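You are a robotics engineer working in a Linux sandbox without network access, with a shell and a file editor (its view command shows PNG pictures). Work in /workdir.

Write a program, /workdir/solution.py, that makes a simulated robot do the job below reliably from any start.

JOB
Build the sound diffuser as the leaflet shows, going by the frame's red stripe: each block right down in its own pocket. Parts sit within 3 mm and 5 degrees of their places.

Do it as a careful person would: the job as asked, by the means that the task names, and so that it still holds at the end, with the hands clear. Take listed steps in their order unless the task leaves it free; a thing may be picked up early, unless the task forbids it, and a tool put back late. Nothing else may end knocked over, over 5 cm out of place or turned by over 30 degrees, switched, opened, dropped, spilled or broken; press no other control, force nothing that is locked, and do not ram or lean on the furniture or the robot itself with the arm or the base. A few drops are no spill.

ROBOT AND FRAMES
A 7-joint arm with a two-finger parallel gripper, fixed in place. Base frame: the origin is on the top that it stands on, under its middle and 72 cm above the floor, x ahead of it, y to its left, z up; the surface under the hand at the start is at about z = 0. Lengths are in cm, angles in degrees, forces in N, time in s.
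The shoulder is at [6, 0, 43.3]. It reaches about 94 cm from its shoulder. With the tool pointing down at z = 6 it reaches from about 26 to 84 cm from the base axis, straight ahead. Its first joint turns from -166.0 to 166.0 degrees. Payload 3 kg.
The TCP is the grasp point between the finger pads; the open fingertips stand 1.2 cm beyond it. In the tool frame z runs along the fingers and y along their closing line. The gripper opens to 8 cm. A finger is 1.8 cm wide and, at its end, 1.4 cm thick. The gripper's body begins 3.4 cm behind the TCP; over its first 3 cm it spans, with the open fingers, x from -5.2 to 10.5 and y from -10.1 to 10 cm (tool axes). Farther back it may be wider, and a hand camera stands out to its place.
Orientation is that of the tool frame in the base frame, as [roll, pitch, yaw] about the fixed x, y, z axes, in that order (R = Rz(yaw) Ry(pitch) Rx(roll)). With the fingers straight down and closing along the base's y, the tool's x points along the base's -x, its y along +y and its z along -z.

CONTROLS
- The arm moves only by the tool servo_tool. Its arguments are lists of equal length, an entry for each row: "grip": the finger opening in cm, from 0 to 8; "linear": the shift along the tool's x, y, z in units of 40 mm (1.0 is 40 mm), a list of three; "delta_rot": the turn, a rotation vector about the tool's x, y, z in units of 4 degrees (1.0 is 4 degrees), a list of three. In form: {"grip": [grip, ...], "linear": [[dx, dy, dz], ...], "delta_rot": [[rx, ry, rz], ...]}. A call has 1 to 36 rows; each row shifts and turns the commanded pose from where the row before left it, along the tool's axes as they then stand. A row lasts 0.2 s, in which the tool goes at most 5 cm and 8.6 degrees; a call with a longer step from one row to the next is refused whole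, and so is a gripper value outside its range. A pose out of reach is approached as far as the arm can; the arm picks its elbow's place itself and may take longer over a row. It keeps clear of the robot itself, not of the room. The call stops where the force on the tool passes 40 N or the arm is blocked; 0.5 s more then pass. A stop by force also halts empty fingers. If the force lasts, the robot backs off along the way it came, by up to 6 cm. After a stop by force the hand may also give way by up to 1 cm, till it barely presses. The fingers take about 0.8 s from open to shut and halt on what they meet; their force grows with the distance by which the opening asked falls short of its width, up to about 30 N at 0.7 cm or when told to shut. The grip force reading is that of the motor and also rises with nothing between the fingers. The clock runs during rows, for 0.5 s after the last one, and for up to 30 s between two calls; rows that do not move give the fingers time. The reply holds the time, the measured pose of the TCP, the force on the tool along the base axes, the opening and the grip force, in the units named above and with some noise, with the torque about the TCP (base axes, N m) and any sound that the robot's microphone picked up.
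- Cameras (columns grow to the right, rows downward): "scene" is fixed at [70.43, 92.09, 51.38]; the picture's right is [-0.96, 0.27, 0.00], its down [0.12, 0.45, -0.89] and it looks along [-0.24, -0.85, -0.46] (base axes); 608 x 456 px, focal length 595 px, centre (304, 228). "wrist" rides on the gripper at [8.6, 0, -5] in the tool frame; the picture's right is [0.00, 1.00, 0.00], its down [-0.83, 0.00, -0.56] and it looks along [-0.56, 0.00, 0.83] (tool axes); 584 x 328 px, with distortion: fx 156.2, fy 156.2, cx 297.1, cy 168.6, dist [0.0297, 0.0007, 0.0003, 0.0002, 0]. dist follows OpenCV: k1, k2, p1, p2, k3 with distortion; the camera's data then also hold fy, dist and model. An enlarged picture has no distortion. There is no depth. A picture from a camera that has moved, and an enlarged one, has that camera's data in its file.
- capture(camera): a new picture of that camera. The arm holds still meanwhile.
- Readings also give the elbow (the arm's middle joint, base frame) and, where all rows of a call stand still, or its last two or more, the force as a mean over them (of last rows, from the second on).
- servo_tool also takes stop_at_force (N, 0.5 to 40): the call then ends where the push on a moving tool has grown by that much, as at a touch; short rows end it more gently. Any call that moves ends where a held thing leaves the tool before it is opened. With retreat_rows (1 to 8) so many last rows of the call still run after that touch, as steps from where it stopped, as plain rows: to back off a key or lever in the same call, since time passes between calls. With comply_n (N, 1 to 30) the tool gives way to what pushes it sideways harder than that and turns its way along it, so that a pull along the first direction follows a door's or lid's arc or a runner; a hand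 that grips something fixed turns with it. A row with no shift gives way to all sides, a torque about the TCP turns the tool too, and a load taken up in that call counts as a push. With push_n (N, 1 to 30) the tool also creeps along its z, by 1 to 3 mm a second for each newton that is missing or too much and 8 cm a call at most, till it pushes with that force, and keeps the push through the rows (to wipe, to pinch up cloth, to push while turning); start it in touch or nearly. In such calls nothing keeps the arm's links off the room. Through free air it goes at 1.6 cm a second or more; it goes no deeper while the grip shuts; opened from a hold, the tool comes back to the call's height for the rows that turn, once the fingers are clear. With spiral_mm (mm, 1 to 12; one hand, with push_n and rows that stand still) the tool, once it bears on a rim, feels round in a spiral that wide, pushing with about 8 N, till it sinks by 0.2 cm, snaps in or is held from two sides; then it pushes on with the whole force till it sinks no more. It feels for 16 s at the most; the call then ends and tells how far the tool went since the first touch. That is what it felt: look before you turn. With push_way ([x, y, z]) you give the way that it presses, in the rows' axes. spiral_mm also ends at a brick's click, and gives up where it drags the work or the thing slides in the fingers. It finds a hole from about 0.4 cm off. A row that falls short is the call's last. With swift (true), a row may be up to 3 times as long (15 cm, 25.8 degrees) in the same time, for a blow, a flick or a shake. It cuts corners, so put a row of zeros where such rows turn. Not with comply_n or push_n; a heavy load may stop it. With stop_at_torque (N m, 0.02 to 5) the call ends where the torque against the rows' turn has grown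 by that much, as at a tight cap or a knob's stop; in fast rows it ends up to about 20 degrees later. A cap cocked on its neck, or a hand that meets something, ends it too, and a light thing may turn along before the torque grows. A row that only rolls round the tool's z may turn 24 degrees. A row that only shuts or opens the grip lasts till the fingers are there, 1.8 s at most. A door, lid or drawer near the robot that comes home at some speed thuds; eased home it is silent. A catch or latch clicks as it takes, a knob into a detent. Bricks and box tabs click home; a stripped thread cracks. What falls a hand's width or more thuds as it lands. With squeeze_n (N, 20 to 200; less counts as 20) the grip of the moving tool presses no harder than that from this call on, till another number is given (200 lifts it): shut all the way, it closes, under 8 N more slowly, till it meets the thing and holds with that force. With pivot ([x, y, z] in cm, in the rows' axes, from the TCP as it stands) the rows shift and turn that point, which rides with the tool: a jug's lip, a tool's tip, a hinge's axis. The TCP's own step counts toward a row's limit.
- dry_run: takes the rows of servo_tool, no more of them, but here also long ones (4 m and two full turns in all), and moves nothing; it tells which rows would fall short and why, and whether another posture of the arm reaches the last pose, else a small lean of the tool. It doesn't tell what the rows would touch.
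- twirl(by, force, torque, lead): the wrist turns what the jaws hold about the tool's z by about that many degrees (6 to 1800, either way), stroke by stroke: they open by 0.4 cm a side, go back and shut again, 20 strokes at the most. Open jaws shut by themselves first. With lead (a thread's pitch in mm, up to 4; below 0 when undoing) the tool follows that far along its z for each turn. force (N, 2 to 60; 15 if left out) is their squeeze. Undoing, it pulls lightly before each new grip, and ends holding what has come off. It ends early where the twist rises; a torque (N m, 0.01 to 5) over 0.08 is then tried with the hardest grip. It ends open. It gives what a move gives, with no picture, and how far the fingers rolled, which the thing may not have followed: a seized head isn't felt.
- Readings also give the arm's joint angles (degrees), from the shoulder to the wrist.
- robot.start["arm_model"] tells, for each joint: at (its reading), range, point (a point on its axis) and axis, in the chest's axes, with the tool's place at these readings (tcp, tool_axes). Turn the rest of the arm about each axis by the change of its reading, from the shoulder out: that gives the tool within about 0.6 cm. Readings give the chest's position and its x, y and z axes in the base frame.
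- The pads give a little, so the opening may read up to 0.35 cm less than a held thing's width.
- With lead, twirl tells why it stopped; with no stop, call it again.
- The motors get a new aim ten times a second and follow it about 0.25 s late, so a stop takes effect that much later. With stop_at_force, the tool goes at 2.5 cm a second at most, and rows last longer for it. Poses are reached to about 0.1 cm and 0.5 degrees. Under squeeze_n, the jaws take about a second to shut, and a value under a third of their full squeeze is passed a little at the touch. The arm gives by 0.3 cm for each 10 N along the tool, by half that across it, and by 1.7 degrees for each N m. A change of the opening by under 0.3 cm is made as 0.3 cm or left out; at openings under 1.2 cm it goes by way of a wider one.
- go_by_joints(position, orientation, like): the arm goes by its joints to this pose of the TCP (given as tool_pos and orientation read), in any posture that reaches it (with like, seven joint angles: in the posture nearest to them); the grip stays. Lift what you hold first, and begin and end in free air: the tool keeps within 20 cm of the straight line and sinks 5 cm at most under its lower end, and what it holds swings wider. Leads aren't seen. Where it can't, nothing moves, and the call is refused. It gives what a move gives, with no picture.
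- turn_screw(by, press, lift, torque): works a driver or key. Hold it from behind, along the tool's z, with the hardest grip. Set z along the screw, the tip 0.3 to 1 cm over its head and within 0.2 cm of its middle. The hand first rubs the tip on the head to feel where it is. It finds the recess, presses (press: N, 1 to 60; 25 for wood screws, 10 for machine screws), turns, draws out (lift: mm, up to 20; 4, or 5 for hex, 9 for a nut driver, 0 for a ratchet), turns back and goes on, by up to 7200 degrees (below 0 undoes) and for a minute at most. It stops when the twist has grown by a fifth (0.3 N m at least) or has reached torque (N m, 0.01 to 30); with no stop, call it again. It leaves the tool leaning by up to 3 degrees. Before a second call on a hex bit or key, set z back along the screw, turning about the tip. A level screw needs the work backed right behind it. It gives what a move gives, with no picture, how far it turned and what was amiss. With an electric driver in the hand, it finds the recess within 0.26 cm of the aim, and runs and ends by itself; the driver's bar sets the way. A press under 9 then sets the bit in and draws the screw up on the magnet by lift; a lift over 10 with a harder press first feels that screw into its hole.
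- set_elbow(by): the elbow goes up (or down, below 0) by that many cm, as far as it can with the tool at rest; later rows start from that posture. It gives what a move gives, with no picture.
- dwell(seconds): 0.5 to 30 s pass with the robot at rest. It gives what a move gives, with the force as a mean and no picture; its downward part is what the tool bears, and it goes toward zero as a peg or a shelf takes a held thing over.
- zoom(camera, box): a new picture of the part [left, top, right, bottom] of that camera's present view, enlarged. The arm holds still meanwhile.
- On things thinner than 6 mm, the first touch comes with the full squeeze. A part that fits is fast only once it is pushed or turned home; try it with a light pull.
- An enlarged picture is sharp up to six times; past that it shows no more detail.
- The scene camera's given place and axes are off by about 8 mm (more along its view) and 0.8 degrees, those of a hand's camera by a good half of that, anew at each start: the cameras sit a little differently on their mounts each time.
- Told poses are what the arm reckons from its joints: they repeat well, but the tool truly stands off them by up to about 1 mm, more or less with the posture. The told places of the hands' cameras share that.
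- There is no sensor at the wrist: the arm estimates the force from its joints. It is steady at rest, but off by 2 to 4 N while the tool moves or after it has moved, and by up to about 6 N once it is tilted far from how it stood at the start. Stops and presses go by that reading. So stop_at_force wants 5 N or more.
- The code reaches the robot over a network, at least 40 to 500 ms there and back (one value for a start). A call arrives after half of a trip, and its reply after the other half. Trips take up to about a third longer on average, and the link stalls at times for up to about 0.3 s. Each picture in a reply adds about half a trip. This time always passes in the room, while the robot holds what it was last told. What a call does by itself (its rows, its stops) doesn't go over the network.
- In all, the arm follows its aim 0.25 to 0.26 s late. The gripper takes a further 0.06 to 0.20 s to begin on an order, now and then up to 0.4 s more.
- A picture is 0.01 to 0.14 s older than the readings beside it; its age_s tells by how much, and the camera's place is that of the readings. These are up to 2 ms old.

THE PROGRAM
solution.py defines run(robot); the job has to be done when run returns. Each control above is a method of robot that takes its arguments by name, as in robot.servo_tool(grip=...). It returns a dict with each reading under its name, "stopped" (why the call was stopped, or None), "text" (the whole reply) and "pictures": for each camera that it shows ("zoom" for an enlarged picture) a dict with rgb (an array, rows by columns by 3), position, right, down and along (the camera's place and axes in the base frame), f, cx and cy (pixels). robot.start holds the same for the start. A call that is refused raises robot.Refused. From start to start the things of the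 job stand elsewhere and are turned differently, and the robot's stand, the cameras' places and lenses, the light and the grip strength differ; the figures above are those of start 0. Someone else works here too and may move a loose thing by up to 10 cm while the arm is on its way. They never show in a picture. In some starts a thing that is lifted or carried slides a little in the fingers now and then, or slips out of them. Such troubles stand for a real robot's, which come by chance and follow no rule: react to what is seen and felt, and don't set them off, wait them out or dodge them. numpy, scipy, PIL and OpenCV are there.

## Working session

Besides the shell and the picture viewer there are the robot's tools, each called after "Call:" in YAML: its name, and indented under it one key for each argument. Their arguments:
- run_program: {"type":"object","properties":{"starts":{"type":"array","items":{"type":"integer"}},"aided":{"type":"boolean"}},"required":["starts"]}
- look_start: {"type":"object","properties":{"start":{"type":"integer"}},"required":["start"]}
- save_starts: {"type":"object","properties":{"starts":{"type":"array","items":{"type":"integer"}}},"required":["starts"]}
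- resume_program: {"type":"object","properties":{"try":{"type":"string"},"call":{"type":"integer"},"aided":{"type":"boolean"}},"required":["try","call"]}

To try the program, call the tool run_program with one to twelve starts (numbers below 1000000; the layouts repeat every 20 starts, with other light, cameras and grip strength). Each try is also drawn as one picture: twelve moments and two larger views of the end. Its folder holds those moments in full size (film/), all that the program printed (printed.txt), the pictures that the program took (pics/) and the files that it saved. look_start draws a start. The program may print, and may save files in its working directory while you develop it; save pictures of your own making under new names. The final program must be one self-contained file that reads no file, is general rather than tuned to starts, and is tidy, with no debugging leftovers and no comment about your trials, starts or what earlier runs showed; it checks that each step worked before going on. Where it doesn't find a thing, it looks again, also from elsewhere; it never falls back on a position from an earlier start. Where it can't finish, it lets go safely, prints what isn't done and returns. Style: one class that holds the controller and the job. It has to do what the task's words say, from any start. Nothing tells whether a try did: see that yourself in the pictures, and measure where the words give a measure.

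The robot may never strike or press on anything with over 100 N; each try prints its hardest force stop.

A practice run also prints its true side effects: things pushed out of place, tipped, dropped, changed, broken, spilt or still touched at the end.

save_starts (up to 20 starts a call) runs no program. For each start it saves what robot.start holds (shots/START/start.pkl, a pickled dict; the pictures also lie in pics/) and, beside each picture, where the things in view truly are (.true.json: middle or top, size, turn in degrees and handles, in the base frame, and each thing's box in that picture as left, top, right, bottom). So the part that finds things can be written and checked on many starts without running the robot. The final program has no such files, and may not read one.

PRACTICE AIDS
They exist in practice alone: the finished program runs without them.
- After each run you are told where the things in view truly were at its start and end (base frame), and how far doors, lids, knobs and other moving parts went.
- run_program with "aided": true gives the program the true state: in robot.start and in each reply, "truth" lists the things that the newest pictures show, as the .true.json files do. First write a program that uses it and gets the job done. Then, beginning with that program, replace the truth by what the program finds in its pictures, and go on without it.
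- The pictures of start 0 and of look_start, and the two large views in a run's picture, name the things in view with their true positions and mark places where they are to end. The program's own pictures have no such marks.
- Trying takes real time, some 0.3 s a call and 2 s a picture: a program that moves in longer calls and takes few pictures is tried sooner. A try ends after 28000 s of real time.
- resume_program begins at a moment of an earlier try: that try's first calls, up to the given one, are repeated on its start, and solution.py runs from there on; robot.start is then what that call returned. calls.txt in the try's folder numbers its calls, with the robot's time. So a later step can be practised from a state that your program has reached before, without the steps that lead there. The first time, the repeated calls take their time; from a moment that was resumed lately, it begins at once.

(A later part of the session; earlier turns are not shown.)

```bash
cd /workdir && sed -n 1,420p solution.py
```

```text
"""Builds the sound diffuser from its leaflet.

Lengths are in cm and angles in degrees. A pose is a 4 x 4 matrix in the base frame, and a box is
a pose with its half sizes. Most helpers take whole stacks of poses.
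"""
from contextlib import suppress
from itertools import compress, product
from types import SimpleNamespace

import cv2
import numpy as np
from numpy.linalg import inv, norm
from scipy.ndimage import uniform_filter
from scipy.spatial.transform import Rotation

# The blocks, in the order of the leaflet's steps.
HEIGHTS = {"cream": 2.6, "orange": 4.6, "teal": 6.6, "brown": 8.6}
KINDS = list(HEIGHTS)
SIDE, BEVEL = 3.4, 0.1
# The opening with which the fingers come down round a block, and a height above every block.
OPEN, BLOCK_TOPS = 4.7, 10.0
MOST_MOVES = 90
# How the leaflet prints the blocks and an empty pocket, as fractions of its paper's colour.
INKS = {"cream": (0.83, 0.73, 0.53), "orange": (0.76, 0.40, 0.22), "teal": (0.24, 0.48, 0.47),
        "brown": (0.40, 0.27, 0.23), "empty": (0.51, 0.51, 0.52)}
# The tints of the blocks from glare to deep shade, and those of greys and of other colours.
SHADES = {
    "cream": ((-0.03, 0.12, 0.05), (0.02, 0.22, 0.03), (0.11, 0.28, -0.01), (0.13, 0.28, -0.12),
              (0.18, 0.36, -0.2), (0.16, 0.28, -0.29)),
    "orange": ((0.22, 0.35, -0.01), (0.3, 0.34, -0.02), (0.31, 0.46, -0.02), (0.42, 0.42, -0.06),
               (0.52, 0.58, -0.1), (0.62, 0.78, -0.22), (0.66, 0.87, -0.29), (0.63, 0.66, -0.31),
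               (0.59, 0.52, -0.38)),
    "teal": ((-0.33, 0.04, -0.03), (-0.55, 0.04, -0.1), (-0.71, -0.12, -0.27), (-0.68, 0.05, -0.27),
             (-0.4, 0.07, -0.35), (-0.25, 0.04, -0.45)),
    "brown": ((0.24, 0.17, -0.12), (0.33, 0.23, -0.15), (0.42, 0.3, -0.26), (0.48, 0.38, -0.33),
              (0.36, 0.2, -0.4), (0.47, 0.05, -0.27), (0.5, -0.2, -0.28), (0.3, 0.14, -0.47)),
    "other": ((0.0, 0.01, 0.0), (0.04, 0.03, -0.1), (0.06, 0.05, -0.2), (0.09, 0.06, -0.3),
              (0.11, 0.05, -0.4), (0.05, 0.0, -0.5), (-0.05, -0.3, -0.35), (-0.4, -0.6, -0.2),
              (0.2, -0.6, -0.3), (0.7, 0.06, -0.08), (0.95, 0.1, -0.2), (0.2, 0.9, -0.18),
              (-0.6, 0.5, -0.2), (0.27, 0.45, -0.1))}

# The frame. Its origin is the middle of the pockets' floor, and the stripe lies on its -y side.
ROWS, COLUMNS, PITCH = 4, 5, 4.0
FRAME_HALF = np.array([11.19, 9.19])
POCKET_HALF, WALL_TOP, FRAME_TOP = 1.755, 0.85, 1.0
STRIPE = ((-4.0, -9.2), (4.0, -8.0))
TRAY_DEPTH, TABLE_DEPTH = 0.9, 2.1
# The frame, its two pairs of cleats, its tray and the back of the desk, as (low, high) corners.
FRAME_BOXES = (((*-FRAME_HALF, -3), (*FRAME_HALF, FRAME_TOP)), ((-12.6, -3.1, -3), (12.6, 3.1, 0)),
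               ((-3.1, -10.6, -3), (3.1, 10.6, 0)), ((-38, -11.3, -3), (38, 20.6, -TRAY_DEPTH)),
               ((-100, 38, -3), (100, 60, 100)))
POCKETS = {(row, column): np.array([(column - 2) * PITCH, (1.5 - row) * PITCH, 0.0])
           for row, column in product(range(ROWS), range(COLUMNS))}
# The spots round the frame at which the camera searches for blocks.
SWEEP = ((27, 3), (-27, 3), (0, -22), (47, 8), (0, 5), (24, -22), (-24, -22), (-42, 8), (45, 25), (-35, 22))

# The arm: its links, the span from the shoulder to the wrist within which it moves freely, and its stand.
SHOULDER = np.array([6.0, 0.0, 43.3])
UPPER_ARM, FOREARM, WRIST_BACK, WRIST_ASIDE = 32.66, 39.28, 20.7, 8.8
SPAN_MIN, SPAN_MAX = 22.6, 71.45
STAND = ((-30, -16, 0), (15.3, 23, 10.3))

# The hand in the tool frame, as (low, high) corners. A finger is given from its pad outward.
FINGER = (((-0.92, 0, -0.8), (0.92, 1.4, 1.2)), ((-1.05, 0, -3.4), (1.05, 2.7, -0.8)))
HAND = (((-2.2, -10.2, -5.6), (2.2, 10.2, -3.4)), ((-3.2, -10.4, -12.6), (3.2, 10.4, -5.6)),
        ((7.0, -1.6, -7.6), (10.5, 1.6, -4.0)), ((3.0, -1.0, -10.0), (7.0, 1.0, -6.2)),
        ((-5.2, -1.8, -8.6), (-2.9, 1.8, -4.2)), ((-4.5, -7.5, -16.0), (7.5, 5.0, -10.5)))
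WRIST = (((-4.5, -5.5, -28.0), (13.0, 5.5, -16.3)), ((5.0, 5.5, -24.5), (12.6, 12.5, -16.9)))
CAMERA_AT, CAMERA_LEAN = (8.6, 0.0, -5.05), 34.27


def pose(position=(0, 0, 0), rotation=np.eye(3)):
    """The pose with the given position and rotation matrix."""
    position, rotation = np.asarray(position, float), np.asarray(rotation, float)
    result = np.zeros(np.broadcast_shapes(position.shape[:-1], rotation.shape[:-2]) + (4, 4))
    result[..., :3, :3], result[..., :3, 3], result[..., 3, 3] = rotation, position, 1
    return result


def turn(vector):
    """The rotation matrix of a rotation vector."""
    vector = np.asarray(vector, float)
    matrix = Rotation.from_rotvec(vector.reshape(-1, 3), degrees=True).as_matrix()
    return matrix.reshape(vector.shape + (3,))


def turn_about(axis, angle):
    return turn(np.multiply.outer(angle, np.eye(3)[axis]))


def turn_between(a, b):
    """The rotation vector that takes pose a to pose b, in the axes of a."""
    relative = a[..., :3, :3].swapaxes(-1, -2) @ b[..., :3, :3]
    vector = Rotation.from_matrix(relative.reshape(-1, 3, 3)).as_rotvec(degrees=True)
    return vector.reshape(relative.shape[:-1])


def place(frames, points):
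    """Points (n x 3) of the given frames, in the frames' parent."""
    return points @ frames[..., :3, :3].swapaxes(-1, -2) + frames[..., None, :3, 3]


def raised(poses, height):
    return pose(np.multiply.outer(height, [0, 0, 1.0])) @ poses


def unit(vectors):
    return vectors / np.maximum(norm(vectors, axis=-1, keepdims=True), 1e-9)


def boxes(corners):
    """Poses and half sizes of boxes that are given by their low and high corners."""
    corners = np.asarray(corners, float)
    return pose(corners.mean(-2)), (corners[..., 1, :] - corners[..., 0, :]) / 2


def box_corners(half):
    return np.array(list(product((-1, 1), repeat=3))) * half


def block_half(kind):
    return np.array([SIDE, SIDE, HEIGHTS[kind]]) / 2


def new_block(kind, box):
    """What is known of a block: the pocket that it fills, its pose in the hand, how often it was
    set aside, and whether a pocket was emptied for its sake."""
    return SimpleNamespace(kind=kind, pose=box, half=block_half(kind), pocket=None, in_hand=None,
                           parkings=0, urgent=False)


def lowest(poses, halves):
    """The height of each box's lowest corner."""
    return poses[..., 2, 3] - (abs(poses[..., 2, :3]) * halves).sum(-1)


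def highest(poses, halves):
    return 2 * poses[..., 2, 3] - lowest(poses, halves)


def box_gaps(poses_a, halves_a, poses_b, halves_b):
    """How far boxes a and b lie apart along their best separating axis (below 0: they overlap)."""
    to_a = poses_a[:, :3, :3].swapaxes(1, 2)
    rotation = to_a @ poses_b[:, :3, :3]
    shift = np.einsum("nij,nj->ni", to_a, poses_b[:, :3, 3] - poses_a[:, :3, 3])
    spread = abs(rotation)
    faces_a = abs(shift) - halves_a - np.einsum("nij,nj->ni", spread, halves_b)
    faces_b = (abs(np.einsum("ni,nij->nj", shift, rotation)) - halves_b
               - np.einsum("ni,nij->nj", halves_a, spread))
    one, two = [1, 2, 0], [2, 0, 1]
    edges = (abs(shift[:, two, None] * rotation[:, one] - shift[:, one, None] * rotation[:, two])
             - halves_a[:, one, None] * spread[:, two] - halves_a[:, two, None] * spread[:, one]
             - halves_b[:, None, one] * spread[:, :, two] - halves_b[:, None, two] * spread[:, :, one])
    length = np.sqrt(np.maximum(1 - rotation ** 2, 1e-9))
    edges = np.where(length > 0.05, edges / length, -np.inf)
    return np.max([faces_a.max(1), faces_b.max(1), edges.max((1, 2))], axis=0)


def hand_pose(position, heading, lean=0.0):
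    """The fingers point down and lean toward the camera's side, which faces the heading."""
    return pose(position, turn_about(2, heading) @ np.diag([1.0, -1, -1]) @ turn_about(1, lean))


def lean_of(poses):
    """The angle between a pose's z axis and the vertical."""
    return np.degrees(np.arccos(np.minimum(abs(poses[..., 2, 2]), 1)))


def bearing_of(box):
    """The direction in which a pose lies, seen from the shoulder."""
    return np.degrees(np.arctan2(box[1, 3], box[0, 3] - SHOULDER[0]))


def posture(tools):
    """The span from the shoulder to the wrist, and the angles of the last two joints."""
    x, y, z = np.einsum("...i,...ij->j...", tools[..., :3, 3] - SHOULDER, tools[..., :3, :3])
    aside, ahead = np.hypot(x, y) - WRIST_ASIDE, z - WRIST_BACK
    span = np.hypot(aside, ahead)
    cosine = (FOREARM ** 2 + span ** 2 - UPPER_ARM ** 2) / (2 * FOREARM * span)
    bend = np.degrees(np.arctan2(aside, ahead) - np.arccos(np.clip(cosine, -1, 1))) - 12.1
    roll = (np.degrees(np.arctan2(y, -x)) + 225) % 360 - 225
    return span, bend, roll


def reachable(tools):
    span, bend, roll = posture(tools)
    return ((span > SPAN_MIN - 0.2) & (span < SPAN_MAX) & (bend > -24) & (bend < 150)
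            & (roll > -192) & (roll < 102))


def kept_off_shoulder(tools):
    """The poses, pushed outward as far as it takes for the elbow not to fold up."""
    tools = tools.copy()
    for _ in range(12):
        lack = np.maximum(SPAN_MIN - posture(tools)[0], 0)
        if not (lack > 0.01).any():
            break
        tools[..., :2, 3] += 1.3 * lack[..., None] * unit(tools[..., :2, 3] - SHOULDER[:2])
    return tools


def line(start, goal, step=3.0):
    """Poses from start to goal. The hand rolls the way round that its last joint allows."""
    headings, swings = [], []
    for tool in (start, goal):
        quaternion = Rotation.from_matrix(np.diag([1.0, -1, -1]) @ tool[:3, :3]).as_quat()
        heading = -2 * np.degrees(np.arctan2(quaternion[2], quaternion[3]))
        nearest = bearing_of(tool) + 180 - posture(tool)[2]
        headings.append(nearest + (heading - nearest + 180) % 360 - 180)
        swings.append(turn_between(hand_pose((0, 0, 0), heading), tool))
    shift, roll, swing = goal[:3, 3] - start[:3, 3], headings[1] - headings[0], swings[1] - swings[0]
    count = int(max(norm(shift) / step, (abs(roll) + norm(swing)) / 7.5)) + 1
    share = np.arange(1, count + 1) / count
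    upright = hand_pose(start[:3, 3] + np.outer(share, shift), headings[0] + share * roll)
    return upright @ pose(rotation=turn(swings[0] + np.outer(share, swing)))


def sample(image, pixels, outside=0):
    """The image's values at the given (column, row) places."""
    flat = np.clip(pixels.reshape(-1, 2), -1e4, 1e4).astype(np.float32)
    padded = np.concatenate([flat, np.zeros((-len(flat) % 512 + 512, 2), np.float32)])
    values = cv2.remap(image, padded.reshape(-1, 512, 2), None, cv2.INTER_LINEAR,
                       borderMode=cv2.BORDER_CONSTANT, borderValue=[outside] * 4)
    return values.reshape(len(padded), -1)[:len(flat)].reshape(pixels.shape[:-1] + image.shape[2:])


def redness(rgb):
    red, green, blue = np.moveaxis(rgb, -1, 0)
    return np.clip((red - green - 2 * abs(green - blue)) / (red + green + 30), 0, 0.4)


def tint(colours):
    """Colours as fractions of white, in terms that shade changes little: two hues and a brightness."""
    red, green, blue = np.moveaxis(np.log(np.maximum(colours, 0) + 0.04), -1, 0)
    return np.stack([red - green, green - blue, 0.06 * (red + green + blue)], -1)


def outlines(mask):
    return cv2.findContours(mask, cv2.RETR_EXTERNAL, cv2.CHAIN_APPROX_NONE)[0]


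def sharpened(corners, outline):
    """The corners of a quadrangle, anticlockwise in the picture, from lines fitted to its sides."""
    if cv2.contourArea(corners, oriented=True) > 0:
        corners = corners[::-1]
    sides = []
    for start, end in zip(corners, np.roll(corners, -1, axis=0)):
        along, across = ((outline - start) @ np.array([end - start, (end - start)[::-1] * (1, -1)]).T).T
        length = norm(end - start) ** 2
        near = outline[(abs(along / length - 0.5) < 0.45) & (abs(across / length) < 0.15)]
        dx, dy, x, y = cv2.fitLine(np.float32([start, end, *near]), cv2.DIST_HUBER, 0, 0.01, 0.01)[:, 0]
        sides.append((dy, -dx, dx * y - dy * x))
    points = np.cross(np.roll(sides, 1, axis=0), sides)
    return points[:, :2] / np.where(points[:, 2:] == 0, 1e-9, points[:, 2:])


def flat_grid(xs, ys, z=0.0):
    x, y = np.meshgrid(xs, ys)
    return np.stack([x, y, np.full_like(x, z, float)], -1)


def frame_edges():
    """Points on the frame's edges, the way to their darker side, and the wall they belong to."""
    edges = []
    for out, centre in product(np.array([[1, 0, 0], [-1, 0, 0], [0, 1, 0], [0, -1, 0]]), POCKETS.values()):
        for along in (-0.9, 0.0, 0.9):
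            foot = centre + POCKET_HALF * out + along * out[[1, 0, 2]]
            edges += [(foot + (0, 0, WALL_TOP), -out, -out), (foot, out, -out)]
    for axis, sign, share in product((0, 1), (-1, 1), np.linspace(-0.9, 0.9, 30)):
        if abs(share) > 0.42:
            point = np.append(FRAME_HALF * np.roll([sign, share], axis), WALL_TOP + 0.06)
            edges.append((point, sign * np.eye(3)[axis], np.zeros(3)))
    return [np.array(part, float) for part in zip(*edges)]


def block_edges():
    """The edges of the cube from -1 to 1: the way along each, and the normals of its two faces."""
    axes = np.eye(3)
    edges = [(axes[a], first * axes[a - 1], second * axes[a - 2])
             for a, first, second in product(range(3), (-1, 1), (-1, 1))]
    return [np.array(part) for part in zip(*edges)]


def centred(in_hand):
    """A block's pose in the tool frame, once the pads have squared and centred it."""
    pitch = np.degrees(np.arctan2(-in_hand[0, 2], -in_hand[2, 2]))
    return pose(in_hand[:3, 3] * (1, 0, 1), turn_about(1, pitch) @ np.diag([1.0, -1, -1]))


def grips(kind, turning):
    """The tool poses that hold a block near its upper end, and the share of the pads on it.

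    To turn it over, the pads may also sit near one of its sides.
    """
    leans = (0, 10, 20, 30, 37, 45, 53, 60, 75, 90)
    lean, depth, aside = np.array(list(product(
        sorted({*leans, *np.negative(leans)}), (0.0, 0.25, 0.55, 1.2, 2.0, 3.3), (0.0, 0.7, 1.15, 1.55)))).T
    half = block_half(kind)
    tools = hand_pose(np.column_stack([-aside * np.sign(lean), 0 * lean, half[2] - depth]), 0 * lean, lean)
    pads = flat_grid(*[np.linspace(-0.75, 0.75, 6)] * 2).reshape(-1, 3)[:, [0, 2, 1]]
    share = np.clip((half - abs(place(tools, pads))) / 0.3 + 0.5, 0, 1).prod(-1).mean(1)
    palm, palm_half = boxes(HAND[0])
    room = box_gaps(tools @ palm, np.tile(palm_half, (len(tools), 1)),
                    np.tile(np.eye(4), (len(tools), 1, 1)), np.tile(half, (len(tools), 1)))
    keep = (share > 0.48) & (room > 0.4) & (depth <= half[2]) & ((aside == 0) | (abs(lean) >= 30) & turning)
    return tools[keep], share[keep]


QUARTER_TURNS = pose(rotation=turn_about(2, np.arange(4) * 90.0))
SYMMETRIES = np.concatenate([QUARTER_TURNS, QUARTER_TURNS @ pose(rotation=turn_about(0, 180))])
BLOCK_EDGES = block_edges()
MOUNT = pose(CAMERA_AT, turn_about(1, -CAMERA_LEAN) @ turn_about(2, 90))
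FRAME_EDGES = frame_edges()


class DiffuserBuilder:
    """The controller and the job."""

    def __init__(self, robot):
        self.robot = robot
        self.reading = robot.start
        self.opening = 8.0
        self.mount_error = np.eye(4)
        self.reading_error = np.zeros(3)
        self.white = np.ones(3)
        self.frame = None
        self.leaflet = None
        self.plan = {}
        self.blocks = []
        self.held = None
        self.parking = None
        self.blocked = []
        self.rechecked = []
        self.random = np.random.default_rng(0)


    # ------------------------------------------------------------------ moving

    @property
    def tool(self):
        rotation = Rotation.from_euler("xyz", self.reading["orientation"], degrees=True)
        return pose(self.reading["tool_pos"] + self.reading_error, rotation.as_matrix())

    def downward(self):
        """Straight down, in the tool's axes."""
        return (-self.tool[2, :3]).tolist()

    def is_at(self, goal):
        return norm(self.tool[:3, 3] - goal[:3, 3]) < 0.5 and norm(turn_between(self.tool, goal)) < 1.5

    def follow(self, poses, **options):
        """Moves the tool through the poses, as far as it gets. Tells why it was stopped, if it was."""
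        poses = np.concatenate([self.tool[None], poses])
        shifts = (inv(poses[:-1]) @ poses[1:])[:, :3, 3] / 4
        turns = turn_between(poses[:-1], poses[1:]) / 4
        for first in range(0, len(shifts), 36):
            rows = slice(first, first + 36)
            self.reading = self.robot.servo_tool(
                grip=[self.opening] * len(shifts[rows]), linear=shifts[rows].tolist(),
                delta_rot=turns[rows].tolist(), **options)
            if self.reading["stopped"] or not self.is_at(poses[1:][rows][-1]):
                break
        return self.reading["stopped"]

    def set_fingers(self, opening):
        self.opening = float(opening)
        self.follow(self.tool[None])

    def feel_to(self, *goals, force=8, step=0.5):
        """Goes gently through the goals. Tells whether something ended the move."""
        way = np.concatenate([line(start, goal, step) for start, goal in zip((self.tool, *goals), goals)])
        return bool(self.follow(kept_off_shoulder(np.concatenate([way, way[-1:]])), stop_at_force=force))

    def wrist_mirrored(self):
        """Whether the wrist has gone over to its mirrored posture, in which it has little room."""
        joints = self.reading["joint angles"]
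        return abs(joints[4]) > 90 and joints[5] < -12

    def swing_up(self):
        """A free way up over the frame that turns the shoulder alone, so that any posture can follow it."""
        outward = unit(self.tool[:3, 3] - SHOULDER)
        lift = max(np.degrees(np.arcsin(-outward[2])), 0)
        swing = bearing_of(self.frame) - bearing_of(self.tool)
        done = np.linspace(0, lift + abs(swing), int((lift + abs(swing)) / 2.5) + 2)
        for lifted in (np.minimum(done, lift), np.maximum(done - abs(swing), 0)):
            rotations = (turn_about(2, np.sign(swing) * (done - lifted))
                         @ turn(np.outer(lifted, unit(np.cross(outward, (0, 0, 1))))))
            way = pose(SHOULDER, rotations) @ pose(-SHOULDER) @ self.tool
            room = self.room(way)
            if room.min() > min(room[0], 1.0) - 0.15:
                return way
        return None

    def straighten_arm(self, stuck):
        """Brings the elbow up and, with an empty hand, the arm back to its plain posture."""
        aloft = self.room(self.tool[None], aloft=True)[0] > 1.5
        if aloft and abs(self.reading["joint angles"][2]) > 30:
            self.reading = self.robot.set_elbow(by=25)
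        twisted = aloft and abs(self.reading["joint angles"][2]) > 80
        if self.held or not (stuck or twisted or self.wrist_mirrored()):
            return
        bearing = bearing_of(self.frame)
        home = hand_pose(SHOULDER + turn_about(2, bearing) @ (42, 0, 0), bearing + 180)
        for find_way in (lambda: self.route(home), self.swing_up):
            way = find_way()
            if way is not None and not self.follow(way) and self.tool[2, 3] > SHOULDER[2] - 4:
                with suppress(self.robot.Refused):
                    self.reading = self.robot.go_by_joints(
                        position=home[:3, 3].tolist(), orientation=[180.0, 0.0, float(bearing % 360 - 180)],
                        like=[float(bearing), -20, 0, 140, 0, 58, 0])
                return

    def fixtures(self):
        """The boxes of all that stays where it is."""
        parts = [boxes(STAND)]
        if self.frame is not None:
            poses, halves = boxes(FRAME_BOXES)
            parts += zip(self.frame @ poses, halves)
        if self.leaflet is not None:
            parts.append(self.leaflet)
```

```bash
cd /workdir && sed -n 420,900p solution.py
```

```text
            parts.append(self.leaflet)
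        return parts

    @staticmethod
    def finger_boxes(opening):
        """The boxes of both fingers in the tool frame."""
        right = np.array(FINGER) + (0, opening / 2, 0)
        left = right * (1, -1, 1)
        left[..., 1] = left[:, ::-1, 1]
        return boxes(np.concatenate([right, left]))

    def hand_boxes(self, tools, opening):
        """The boxes of the fingers, the hand and the wrist for each of the tool poses."""
        fingers, hand, wrist = self.finger_boxes(opening), boxes(HAND), boxes(WRIST)
        rolled = tools @ pose(rotation=turn_about(2, -posture(tools)[2]))
        poses = [tools[:, None] @ fingers[0], tools[:, None] @ hand[0], rolled[:, None] @ wrist[0]]
        return np.concatenate(poses, 1), np.concatenate([fingers[1], hand[1], wrist[1]])

    @staticmethod
    def gaps(parts, things, limit=4.0):
        """The room between each set of moving boxes and each of the things, up to the limit."""
        poses, halves = parts
        result = np.full(poses.shape[:2] + (len(things),), limit)
        extent = np.einsum("npij,pj->npi", abs(poses[..., :3, :3]), halves)
        for index, (box, half) in enumerate(things):
            apart = abs(poses[..., :3, 3] - box[:3, 3]) - extent - abs(box[:3, :3]) @ half
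            near = np.nonzero(apart.max(-1) < limit)
            count = len(near[0])
            if count:
                exact = box_gaps(poses[near], halves[near[1]], np.broadcast_to(box, (count, 4, 4)),
                                 np.broadcast_to(half, (count, 3)))
                result[near + (index,)] = np.minimum(exact, limit)
        return result.min(1)

    def standing_boxes(self, but=None):
        return [(block.pose, block.half) for block in self.blocks
                if block is not but and block is not self.held]

    def room(self, tools, aloft=False):
        """The room that the hand and what it holds have; aloft, also above any block anywhere."""
        poses, halves = self.hand_boxes(tools, max(self.opening, self.reading["width"]))
        if self.held:
            poses = np.concatenate([poses, (tools @ self.held.in_hand)[:, None]], 1)
            halves = np.vstack([halves, self.held.half])
        room = self.gaps((poses, halves), self.fixtures() + self.standing_boxes()).min(1)
        return np.minimum(room, lowest(poses, halves).min(1) - BLOCK_TOPS) if aloft else room

    def route(self, goal):
        """The lowest free way to the goal: up, across (by a detour if need be) and down."""
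        start = self.tool
        ends = np.array([start, goal])
        low = ends[:, 2, 3].max()
        least = min(self.room(ends).min(), 0.3) - 0.15
        for inward, top in product((0, 8, 16), np.arange(low, max(low, 34) + 1, 1.5)):
            up = kept_off_shoulder(line(start, raised(start, top - start[2, 3]), step=2.0))
            down = kept_off_shoulder(line(goal, raised(goal, top - goal[2, 3]), step=2.0))[::-1]
            across = line(up[-1], down[0])
            if inward:
                middle = across[len(across) // 2].copy()
                middle[:2, 3] -= inward * unit(middle[:2, 3] - SHOULDER[:2])
                across = np.concatenate([line(up[-1], middle), line(middle, down[0])])
            across = kept_off_shoulder(across)
            if (self.room(across, aloft=True).min() >= 1.8 and posture(across)[0].max() < SPAN_MAX + 0.2
                    and self.room(np.concatenate([up, down])).min() >= least):
                return np.concatenate([up, up[-1:], across, across[-1:], down[1:], [goal] * 3])
        return None

    def travel(self, goal):
        """Goes to the goal through free air. Tells whether it got there."""
        for attempt in range(4):
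            if self.frame is not None:
                self.straighten_arm(stuck=attempt == 2)
            way = self.route(goal)
            if way is None:
                return False
            stopped = self.follow(way)
            if stopped and (self.held or "force" in stopped):
                return False
            if self.is_at(goal) and (attempt or self.held or not self.wrist_mirrored()):
                return True
        return False

    # ------------------------------------------------------------------ pictures

    def make_view(self, picture, on_hand=True):
        """A picture without distortion, with the told place of its camera and the state of the hand."""
        axes = np.column_stack([picture["right"], picture["down"], picture["along"]])
        told = pose(picture["position"], Rotation.from_matrix(axes).as_matrix())
        rgb = np.asarray(picture["rgb"], np.float32)
        return SimpleNamespace(
            rgb=rgb, log=cv2.GaussianBlur(np.log(rgb + 12), (0, 0), 0.7), told=told, f=picture["f"],
            centre=np.array([picture["cx"], picture["cy"]]) - 0.5, size=np.array(rgb.shape[1::-1]),
            tool=told @ inv(MOUNT) if on_hand else None, opening=self.reading["width"], colours=None)

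    def camera(self, view):
        return view.told if view.tool is None else view.told @ self.mount_error

    def project(self, view, points):
        """The pixels of the points; those behind the camera land far outside the picture."""
        camera = self.camera(view)
        local = (points - camera[:3, 3]) @ camera[:3, :3]
        pixels = view.centre + view.f * local[..., :2] / np.maximum(local[..., 2:], 1e-3)
        return np.where(local[..., 2:] > 0.5, pixels, -1e4)

    def rays(self, view, pixels):
        local = np.column_stack([(pixels - view.centre) / view.f, np.ones(len(pixels))])
        return unit(local @ self.camera(view)[:3, :3].T)

    def look(self, points=None):
        """A picture from the hand's camera, enlarged round the points if there are any."""
        lens = self.robot.start["pictures"]["wrist"]
        size = np.array(lens["rgb"].shape[1::-1])
        low, high = np.zeros(2), size
        if points is not None:
            local = place(inv(self.tool @ MOUNT @ self.mount_error), points)
            slope = local[:, :2] / np.maximum(local[:, 2:], 1.0)
            slope *= 1 + lens["dist"][0] * (slope ** 2).sum(1, keepdims=True)
            pixels = (lens["cx"], lens["cy"]) + lens["f"] * slope
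            low = np.clip(pixels.min(0), 0, size - 60)
            high = np.clip(pixels.max(0), low + 60, size)
        reply = self.robot.zoom(camera="wrist", box=[int(edge) for edge in (*low, *high)])
        view = self.make_view(reply["pictures"]["zoom"])
        self.reading_error = view.tool[:3, 3] - self.reading["tool_pos"]
        return view

    def in_sight(self, view, points, things=(), margin=0.1):
        """Which of the points lie in the picture and behind neither the hand nor the things."""
        pixels = self.project(view, points)
        seen = ((pixels > 2) & (pixels < view.size - 3)).all(-1)
        things = list(things)
        if view.tool is not None:
            for poses, halves in (self.finger_boxes(view.opening), boxes(HAND[:1])):
                things += zip(view.tool @ poses, halves)
        eye = self.camera(view)[:3, 3]
        for box, half in things:
            origin, way = (eye - box[:3, 3]) @ box[:3, :3], (points - eye) @ box[:3, :3]
            way = np.where(abs(way) < 1e-9, 1e-9, way)
            first, second = (-half - margin - origin) / way, (half + margin - origin) / way
            enter, leave = np.minimum(first, second).max(-1), np.maximum(first, second).min(-1)
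            seen &= ~((enter < leave) & (enter < 1) & (leave > 0))
        return seen

    def viewpoint(self, spot, height, earlier=(), headings=np.arange(0, 360, 30.0), leans=(-20.0, 0.0, 20.0)):
        """A tool pose that shows the spot well, from another side than the earlier ones."""
        ring = [(radius * np.cos(angle), radius * np.sin(angle), 1)
                for radius in (0.25, 0.5, 0.75) for angle in np.arange(12) * np.pi / 6]
        offset, heading, lean = (np.array(part) for part in zip(*product(ring, headings, leans)))
        tools = hand_pose(spot + height * offset, heading, lean) @ pose(-np.array(CAMERA_AT))
        sight = np.einsum("ni,nij->nj", -offset, (tools @ MOUNT)[:, :3, :3])
        across, down = sight[:, 0] / sight[:, 2], sight[:, 1] / sight[:, 2]
        span, bend, _ = posture(tools)
        good = (reachable(tools) & (span < SPAN_MAX - 1.5) & (bend > 5) & (sight[:, 2] > 0)
                & (abs(across) < 0.65) & (down > -0.5) & (down < 0))
        tools, offset, lean, down = tools[good], offset[good], lean[good], down[good]
        cost = (abs(posture(tools)[2] - posture(self.tool)[2]) / 200 + abs(lean) / 100 + abs(down + 0.25)
                + norm(tools[:, :3, 3] - self.tool[:3, 3], axis=1) / 150
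                + 2 * np.maximum(norm(offset[:, :2], axis=1) - 0.5, 0))
        for eye in earlier:
            cost += 5 * np.maximum(0.65 - norm(unit(offset) - unit(eye - spot), axis=1), 0)
        for index in np.argsort(cost)[:60]:
            if self.room(tools[index][None], aloft=True)[0] > 2.6 and self.route(tools[index]) is not None:
                return tools[index]
        return None

    # ------------------------------------------------------------------ fitting models to edges

    def cross_edges(self, view, points, tangents, outward, reach):
        """Lines of pixels across the edges: their middles, normals, steps and pixels."""
        middle = self.project(view, points)
        along = unit(self.project(view, points + 0.01 * tangents) - middle)
        normal = along[:, ::-1] * (1, -1)
        outer = self.project(view, points + 0.01 * outward) - middle
        normal *= np.where((outer * normal).sum(1, keepdims=True) < 0, -1, 1)
        distance = np.median(norm(points - self.camera(view)[:3, 3], axis=1))
        steps = np.arange(-1, 1.001, 1 / np.ceil(2 * max(reach * view.f / distance, 2.0) + 3))
        steps *= (len(steps) - 1) / 4
        pixels = (middle[:, None, None] + normal[:, None, None] * steps[:, None, None]
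                  + along[:, None, None] * np.array([[-1.5], [0], [1.5]]))
        return middle, normal, steps, pixels

    @staticmethod
    def strongest(strength, steps):
        """The place and height of each row's highest peak; no height where it lies at an end."""
        rows, index = np.arange(len(strength)), strength[:, 1:-1].argmax(1) + 1
        before, peak, after = (strength[rows, index + shift] for shift in (-1, 0, 1))
        offset = steps[index] + 0.25 * (before - after) / np.minimum(before - 2 * peak + after, -1e-9)
        return offset, np.where((peak >= before) & (peak >= after), peak, 0)

    def align(self, guess, measure, views, leeway, reaches, calibrate=False):
        """Fits a pose to the edges that measure(view, pose, reach) finds.

        The leeway is how far the guess may be off along and about its own axes. With calibrate,
        the seat of the hand's camera is fitted too. Gives the pose and the share of the edges that
        it explains.
        """
        scale = np.array([1, 1, 1, *[np.radians(1)] * 3] * 2)
        prior = 1 / (np.array([*leeway, *([0.5] * 6 if calibrate else [1e-5] * 6)]) * scale) ** 2
        fitted, total, agreement = guess, np.zeros(12), 0.0
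        for reach in reaches:
            found = [measure(view, fitted, reach) for view in views]
            for _ in range(3):
                rows, misses, weights = [], [], []
                for view, (points, pixels, normals, weight) in zip(views, found):
                    to_camera = inv(self.camera(view)) @ fitted
                    local = place(to_camera, points)
                    slope = local[:, :2] / local[:, 2:]
                    pull = np.column_stack([normals, -(normals * slope).sum(1)])
                    own = pull @ to_camera[:3, :3]
                    rows.append(np.hstack([own, np.cross(points, own), -pull, -np.cross(local, pull)]))
                    misses.append(((slope - (pixels - view.centre) / view.f) * normals).sum(1) * local[:, 2])
                    weights.append(weight)
                rows, misses, weights = np.vstack(rows), np.concatenate(misses), np.concatenate(weights)
                agreement = ((weights > 0) & (abs(misses) < 0.1)).sum() / max(len(misses), 8)
                weights = weights / (1 + (3 * misses / reach) ** 2) ** 2 / (0.05 + reach / 4) ** 2
                normal_matrix = (rows.T * weights) @ rows + np.diag(prior)
                step = -np.linalg.solve(normal_matrix, (rows.T * weights) @ misses + prior * total)
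                total += step
                fitted = fitted @ pose(step[:3], turn(np.degrees(step[3:6])))
                if calibrate:
                    self.mount_error = self.mount_error @ pose(step[6:9], turn(np.degrees(step[9:])))
        return fitted, agreement


    # ------------------------------------------------------------------ the frame

    def measure_frame(self, view, frame, reach):
        """Finds the frame's outline and the top and foot of those walls that face the camera."""
        points, darker, facing = FRAME_EDGES
        eye = place(inv(frame), self.camera(view)[None, :3, 3])[0] - points
        wall_width = WALL_TOP * view.f * (eye * facing).sum(1) / (eye ** 2).sum(1)
        keep = ~facing.any(1) | (wall_width > 2.5)
        keep &= (points[:, 2] > 0) | (-(eye * darker).sum(1) < 2.8 * eye[:, 2])
        things = self.standing_boxes()
        if self.held:
            things.append((view.tool @ self.held.in_hand, self.held.half))
        keep &= self.in_sight(view, place(frame, points), things, margin=0.12)
        if not keep.any():
            return np.zeros((0, 3)), np.zeros((0, 2)), np.zeros((0, 2)), np.zeros(0)
        points, darker = points[keep], darker[keep] @ frame[:3, :3].T
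        middle, normal, steps, pixels = self.cross_edges(
            view, place(frame, points), np.cross(darker, frame[:3, 2]), darker, reach)
        profile = np.exp(sample(view.log, pixels, np.nan).mean((2, 3)))
        fall = np.nan_to_num((profile[:, :-2] - profile[:, 2:]) / profile.mean(1, keepdims=True))
        offset, strength = self.strongest(fall, steps[1:-1])
        return points, middle + normal * offset[:, None], normal, (strength > 0.04) * 1.0

    def spot_frame(self, view):
        """The frame's rough pose: a pale rim with a red stripe, in the view laid flat."""
        cell, level = 0.4, 3.0
        ground = flat_grid(np.arange(0, 100, cell), np.arange(-85, 85, cell), level)
        rgb = sample(view.rgb, self.project(view, ground))
        pale, red = np.sqrt(rgb.min(-1) / 255), redness(rgb)
        patch = flat_grid(*[np.arange(-42, 43) * cell] * 2)

        def contrast(image, here, there):
            kernel = (here / here.sum() - there / there.sum()).astype(np.float32)
            return np.tanh(np.maximum(cv2.filter2D(image, -1, kernel), 0) / 0.2)

        best = (-1.0, None)
        for heading in np.arange(0, 360, 4.0):
            local = (patch @ turn_about(2, heading))[..., :2]
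            beyond = abs(local) - FRAME_HALF
            stripe = ((local > STRIPE[0]) & (local < STRIPE[1])).all(-1)
            rim, border = abs(beyond.max(-1) + 0.6) < 0.6, abs(beyond.max(-1) - 1.0) < 0.8
            score = contrast(red, stripe, beyond.max(-1) < 2) ** 2
            for axis, sign in product((0, 1), (-1, 1)):
                side = (beyond.argmax(-1) == axis) & (sign * local[..., axis] > 0)
                score *= contrast(pale, rim & side & ~stripe, border & side)
            at = np.unravel_index(score.argmax(), score.shape)
            if score[at] > best[0]:
                best = (score[at], pose(ground[at] - (0, 0, FRAME_TOP), turn_about(2, heading)))
        return best[1]

    def stripe_redness(self, view, frame):
        stripe = flat_grid(np.linspace(-3, 3, 13), (-8.8, -8.6, -8.4), FRAME_TOP)
        return np.median(redness(sample(view.rgb, self.project(view, place(frame, stripe)))))

    def frame_outline(self, margin):
        return place(self.frame, box_corners((*(FRAME_HALF + margin), 1.0)))

    def find_frame(self):
        """Finds the frame with the hand's camera, first where the fixed camera suggests it."""
        scene = self.make_view(self.robot.start["pictures"]["scene"], on_hand=False)
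        spots = [self.spot_frame(scene)[:3, 3]]
        spots += [(50 * np.cos(a), 50 * np.sin(a), 0) for a in np.radians([0, 35, -35, 70, -70])]
        for spot in spots:
            above = self.viewpoint(np.array(spot), 36, leans=(0.0,))
            if above is None or not self.travel(above):
                continue
            self.frame = self.spot_frame(self.look())
            view = self.look(self.frame_outline(3))
            self.frame, agreement = self.align(self.frame, self.measure_frame, [view],
                                               (1, 1, 2, 1e-3, 1e-3, 4), (1.2, 1.0, 0.7, 0.4, 0.3))
            sides = [self.frame, self.frame @ pose(rotation=turn_about(2, 180))]
            red = [self.stripe_redness(view, side) for side in sides]
            if agreement > 0.55 and max(red) > min(red) + 0.1:
                self.frame = sides[np.argmax(red)]
                return view
            self.frame = None
        raise RuntimeError("the frame was not found")

    def calibrate(self, views):
        """Looks at the frame from all round, which fixes both it and the seat of the camera."""
        middle, bearing = self.frame[:3, 3], bearing_of(self.frame)
        stations = ((115, -22, 17), (115, 22, 25), (200, 25, 21), (200, -18, 25), (285, 0, 19))
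        for roll, lean, height in stations:
            tool = self.viewpoint(middle, height, headings=(bearing + roll,), leans=(float(lean),))
            if tool is not None and self.travel(tool):
                views.append(self.look(self.frame_outline(1.5)))
        self.frame, agreement = self.align(self.frame, self.measure_frame, views, (1, 1, 2, 1e-3, 1e-3, 3),
                                           (1.2, 0.9, 0.6, 0.4, 0.25, 0.15, 0.15), calibrate=True)
        if len(views) < 4 or agreement < 0.6:
            raise RuntimeError("the frame could not be measured")
        rim = place(self.frame, flat_grid(np.linspace(-10, 10, 30), (8.4, 8.7), FRAME_TOP).reshape(-1, 3))
        colours = [sample(view.rgb, self.project(view, rim))[self.in_sight(view, rim)] for view in views]
        self.white = np.median(np.vstack(colours), axis=0)


    # ------------------------------------------------------------------ the leaflet

    @staticmethod
    def read_panel(rgb, corners, paper):
        """Reads a drawing as the frame from above. Gives how badly that fits, and the plan."""
        outline = np.float32([(-1, -1), (1, -1), (1, 1), (-1, 1)] * FRAME_HALF)
        to_picture = cv2.getPerspectiveTransform(outline, np.float32(corners))

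        def colours(points):
            flat = np.float32(points[..., :2].reshape(1, -1, 2))
            return sample(rgb, cv2.perspectiveTransform(flat, to_picture)[0]) / paper

        stripe = flat_grid(np.linspace(-2.5, 2.5, 9), [-8.6])
        if np.median(redness(200 * colours(stripe)) - redness(200 * colours(-stripe))) < 0.08:
            return np.inf, None
        plan, misfit = {}, 0.0
        for pocket, centre in POCKETS.items():
            patch = colours(centre + flat_grid(*[np.linspace(-1, 1, 5)] * 2))
            distance = {kind: np.percentile(norm(tint(patch) - tint(np.array(ink)), axis=1), 80)
                        for kind, ink in INKS.items()}
            kind = min(distance, key=distance.get)
            misfit = max(misfit, distance[kind])
            if kind in HEIGHTS:
                plan[pocket] = kind
        return misfit if set(plan.values()) == set(KINDS) else np.inf, plan

    def find_plan(self, view):
        """The plan in a view of the leaflet, with the corners of its drawing and the sheet's outline."""
        level = cv2.GaussianBlur(view.rgb.min(-1), (0, 0), 0.6)
        best = None
        for share in (0.6, 0.7, 0.8):
            bright = np.uint8(level > share * np.percentile(level, 95))
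            closed = cv2.morphologyEx(bright, cv2.MORPH_CLOSE, np.ones((5, 5)))
            sheet = cv2.convexHull(max(outlines(closed), key=cv2.contourArea))
            inside = cv2.fillConvexPoly(np.zeros_like(bright), sheet, 1)
            paper = np.median(view.rgb[inside & bright > 0], axis=0)
            drawn = cv2.erode(inside, np.ones((5, 5))) & ~bright
            for outline in outlines(cv2.morphologyEx(drawn, cv2.MORPH_OPEN, np.ones((3, 3)))):
                if cv2.contourArea(outline) < 900:
                    continue
                corners = cv2.approxPolyDP(outline, 0.04 * cv2.arcLength(outline, True), True)[:, 0]
                if len(corners) != 4:
                    continue
                corners = sharpened(corners, outline[:, 0])
                for first in range(4):
                    turned = np.roll(corners, first, axis=0)
                    misfit, plan = self.read_panel(view.rgb, turned, paper)
                    if misfit < (best.misfit if best else 0.45):
                        best = SimpleNamespace(misfit=misfit, plan=plan, corners=turned, sheet=sheet[:, 0],
                                               view=view)
        return best

    def leaflet_box(self, first, second):
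        """The room that the leaflet takes up, from two sightings of its plan."""
        eyes = [self.camera(seen.view)[:3, 3] for seen in (first, second)]
        corners = []
        for rays in zip(self.rays(first.view, first.corners), self.rays(second.view, second.corners)):
            depth = np.linalg.lstsq(np.column_stack([rays[0], -rays[1]]), eyes[1] - eyes[0], rcond=None)[0]
            corners.append(eyes[0] + depth[0] * rays[0])
        right = unit((corners[1] + corners[2] - corners[0] - corners[3]) * (1, 1, 0))
        front = unit(np.cross(right, corners[2] + corners[3] - corners[0] - corners[1]))
        sheet = pose(np.mean(corners, axis=0), np.column_stack([right, np.cross(front, right), front]))
        points = []
        for eye, seen in zip(eyes, (first, second)):
            rays = self.rays(seen.view, seen.sheet)
            points += list(eye + rays * ((sheet[:3, 3] - eye) @ front / (rays @ front))[:, None])
        local = place(inv(sheet), np.array(points))
        box, half = boxes((local.min(0) - (0.5, 0.5, 8), local.max(0) + (0.5, 1.5, 0.5)))
        return sheet @ box, half

    def read_leaflet(self):
        """Looks for the leaflet all round the frame, until two views give the same plan."""
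        for lean, side in product((-25.0, -10.0), (0, 90, -90, 180)):
            station = self.frame @ pose(rotation=turn_about(2, side))
            heading = np.degrees(np.arctan2(-station[1, 1], -station[0, 1]))
            sightings = []
            for aside in (9, -9, 0):
                eye = place(station, np.array([[aside, -2.0, 30.0]]))[0]
                tool = hand_pose(eye, heading, lean) @ pose(-np.array(CAMERA_AT))
                if not reachable(tool) or not self.travel(tool):
                    continue
                seen = self.find_plan(self.look(place(station, box_corners((25, 8, 14)) + (0, 28, 12))))
                if seen is None:
                    continue
                for earlier in sightings:
                    if earlier.plan == seen.plan:
                        self.plan, self.leaflet = seen.plan, self.leaflet_box(earlier, seen)
                        return
                sightings.append(seen)
        raise RuntimeError("the leaflet could not be read")

    # ------------------------------------------------------------------ the blocks

    def colours(self, view):
        """For each pixel, how likely it is to show each kind of block."""
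        if view.colours is None:
            rgb = cv2.GaussianBlur(view.rgb, (0, 0), 0.8)
            tints = np.float32(tint(rgb / self.white))
            glare = np.clip(1.03 * self.white.min(), 225, 248)
            tints[rgb[..., :2].min(-1) > glare] = SHADES["cream"][1]
            distances = []
            for shades in SHADES.values():
                shades = np.float32(shades)
                distances.append(((shades ** 2).sum(1) - 2 * tints @ shades.T).min(-1))
            distances = np.dstack(distances)
            odds = np.exp((distances.min(-1, keepdims=True) - distances) / 0.008)
            view.colours = odds[..., :len(KINDS)] / odds.sum(-1, keepdims=True)
        return view.colours

    def silhouette(self, view, box, half):
        """The mask of the pixels that a box covers."""
        mask = np.zeros(view.rgb.shape[:2], np.uint8)
        pixels = self.project(view, place(box, box_corners(half)))
        if pixels.min() > -1e4:
            cv2.fillConvexPoly(mask, cv2.convexHull(np.int32(np.clip(pixels, -3e3, 3e3).round())), 1)
        return mask > 0

    def evidence(self, view, known):
        """For each pixel and kind: 1 for that kind, -1 against, 0 where a known thing may hide it."""
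        colours = self.colours(view)
        evidence = 2 * colours - 1 + 0.6 * (colours.sum(-1, keepdims=True) - colours)
        for block in known:
            box = view.tool @ block.in_hand if block is self.held else block.pose
            own = colours[..., KINDS.index(block.kind)] > 0.2
            evidence[self.silhouette(view, box, block.half + 0.15) & own] = 0
        for poses, halves in (self.finger_boxes(view.opening), boxes(HAND[:1])):
            for box, half in zip(view.tool @ poses, halves):
                evidence[self.silhouette(view, box, half) & (colours.sum(-1) < 0.5)] = 0
        return [np.ascontiguousarray(layer) for layer in np.moveaxis(evidence, -1, 0)]

    def outline_scores(self, kind, poses, views, evidences, band=0.3):
        """For each pose of a block, how well its outline parts its colour from the rest (up to 1),
        and how much of that outline could be judged (1 for each whole view)."""
        half = block_half(kind)
        along, first, second = BLOCK_EDGES
        points = ((first + second)[:, None] + along[:, None] * np.array([[-0.7], [0], [0.7]])) * half
        shift = band * (first + second)[:, None]
        probes = place(poses, np.array([points - shift, points + shift]).reshape(-1, 3))
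        sunk = abs(place(inv(self.frame), probes[:, :36])) < (*FRAME_HALF, FRAME_TOP + band)
        sunk = sunk.all(-1).reshape(-1, 12, 3)
        total, count = np.zeros((2, len(poses)))
        for view, evidence in zip(views, evidences):
            eye = np.einsum("ni,nij->nj", self.camera(view)[:3, 3] - poses[:, :3, 3], poses[:, :3, :3])
            on_outline = (eye @ first.T > abs(first) @ half) != (eye @ second.T > abs(second) @ half)
            values = sample(evidence[KINDS.index(kind)], self.project(view, probes)).reshape(-1, 2, 12, 3)
            inner, outer = values[:, 0], values[:, 1]
            judged = on_outline[..., None] & ~sunk & (inner != 0)
            total += (judged * (inner - np.where(outer == 0, -0.5, outer)) / 2).sum((1, 2))
            count += judged.sum((1, 2))
        return total / (count + 2), count / 16

    def search_pose(self, kind, poses, views, evidences, steps):
        """Improves the best of the poses by random steps along and about their own axes."""
        for spread in (1.0, 0.8, 0.6, 0.45, 0.3, 0.2, 0.13, 0.08, 0.0):
            scores, shown = self.outline_scores(kind, poses, views, evidences, 0.25 + 0.45 * spread)
            scores *= np.minimum(shown / max(0.6 * shown.max(), 0.1), 1)
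            elite = poses[np.argsort(-scores)[:20]]
            trials = np.repeat(elite, 10, axis=0)
            step = spread * self.random.normal(size=(len(trials), 6)) * steps
            poses = np.concatenate([elite, trials @ pose(step[:, :3], turn(step[:, 3:]))])
        return poses[0], scores.max()

    def block_edge_finder(self, block):
```

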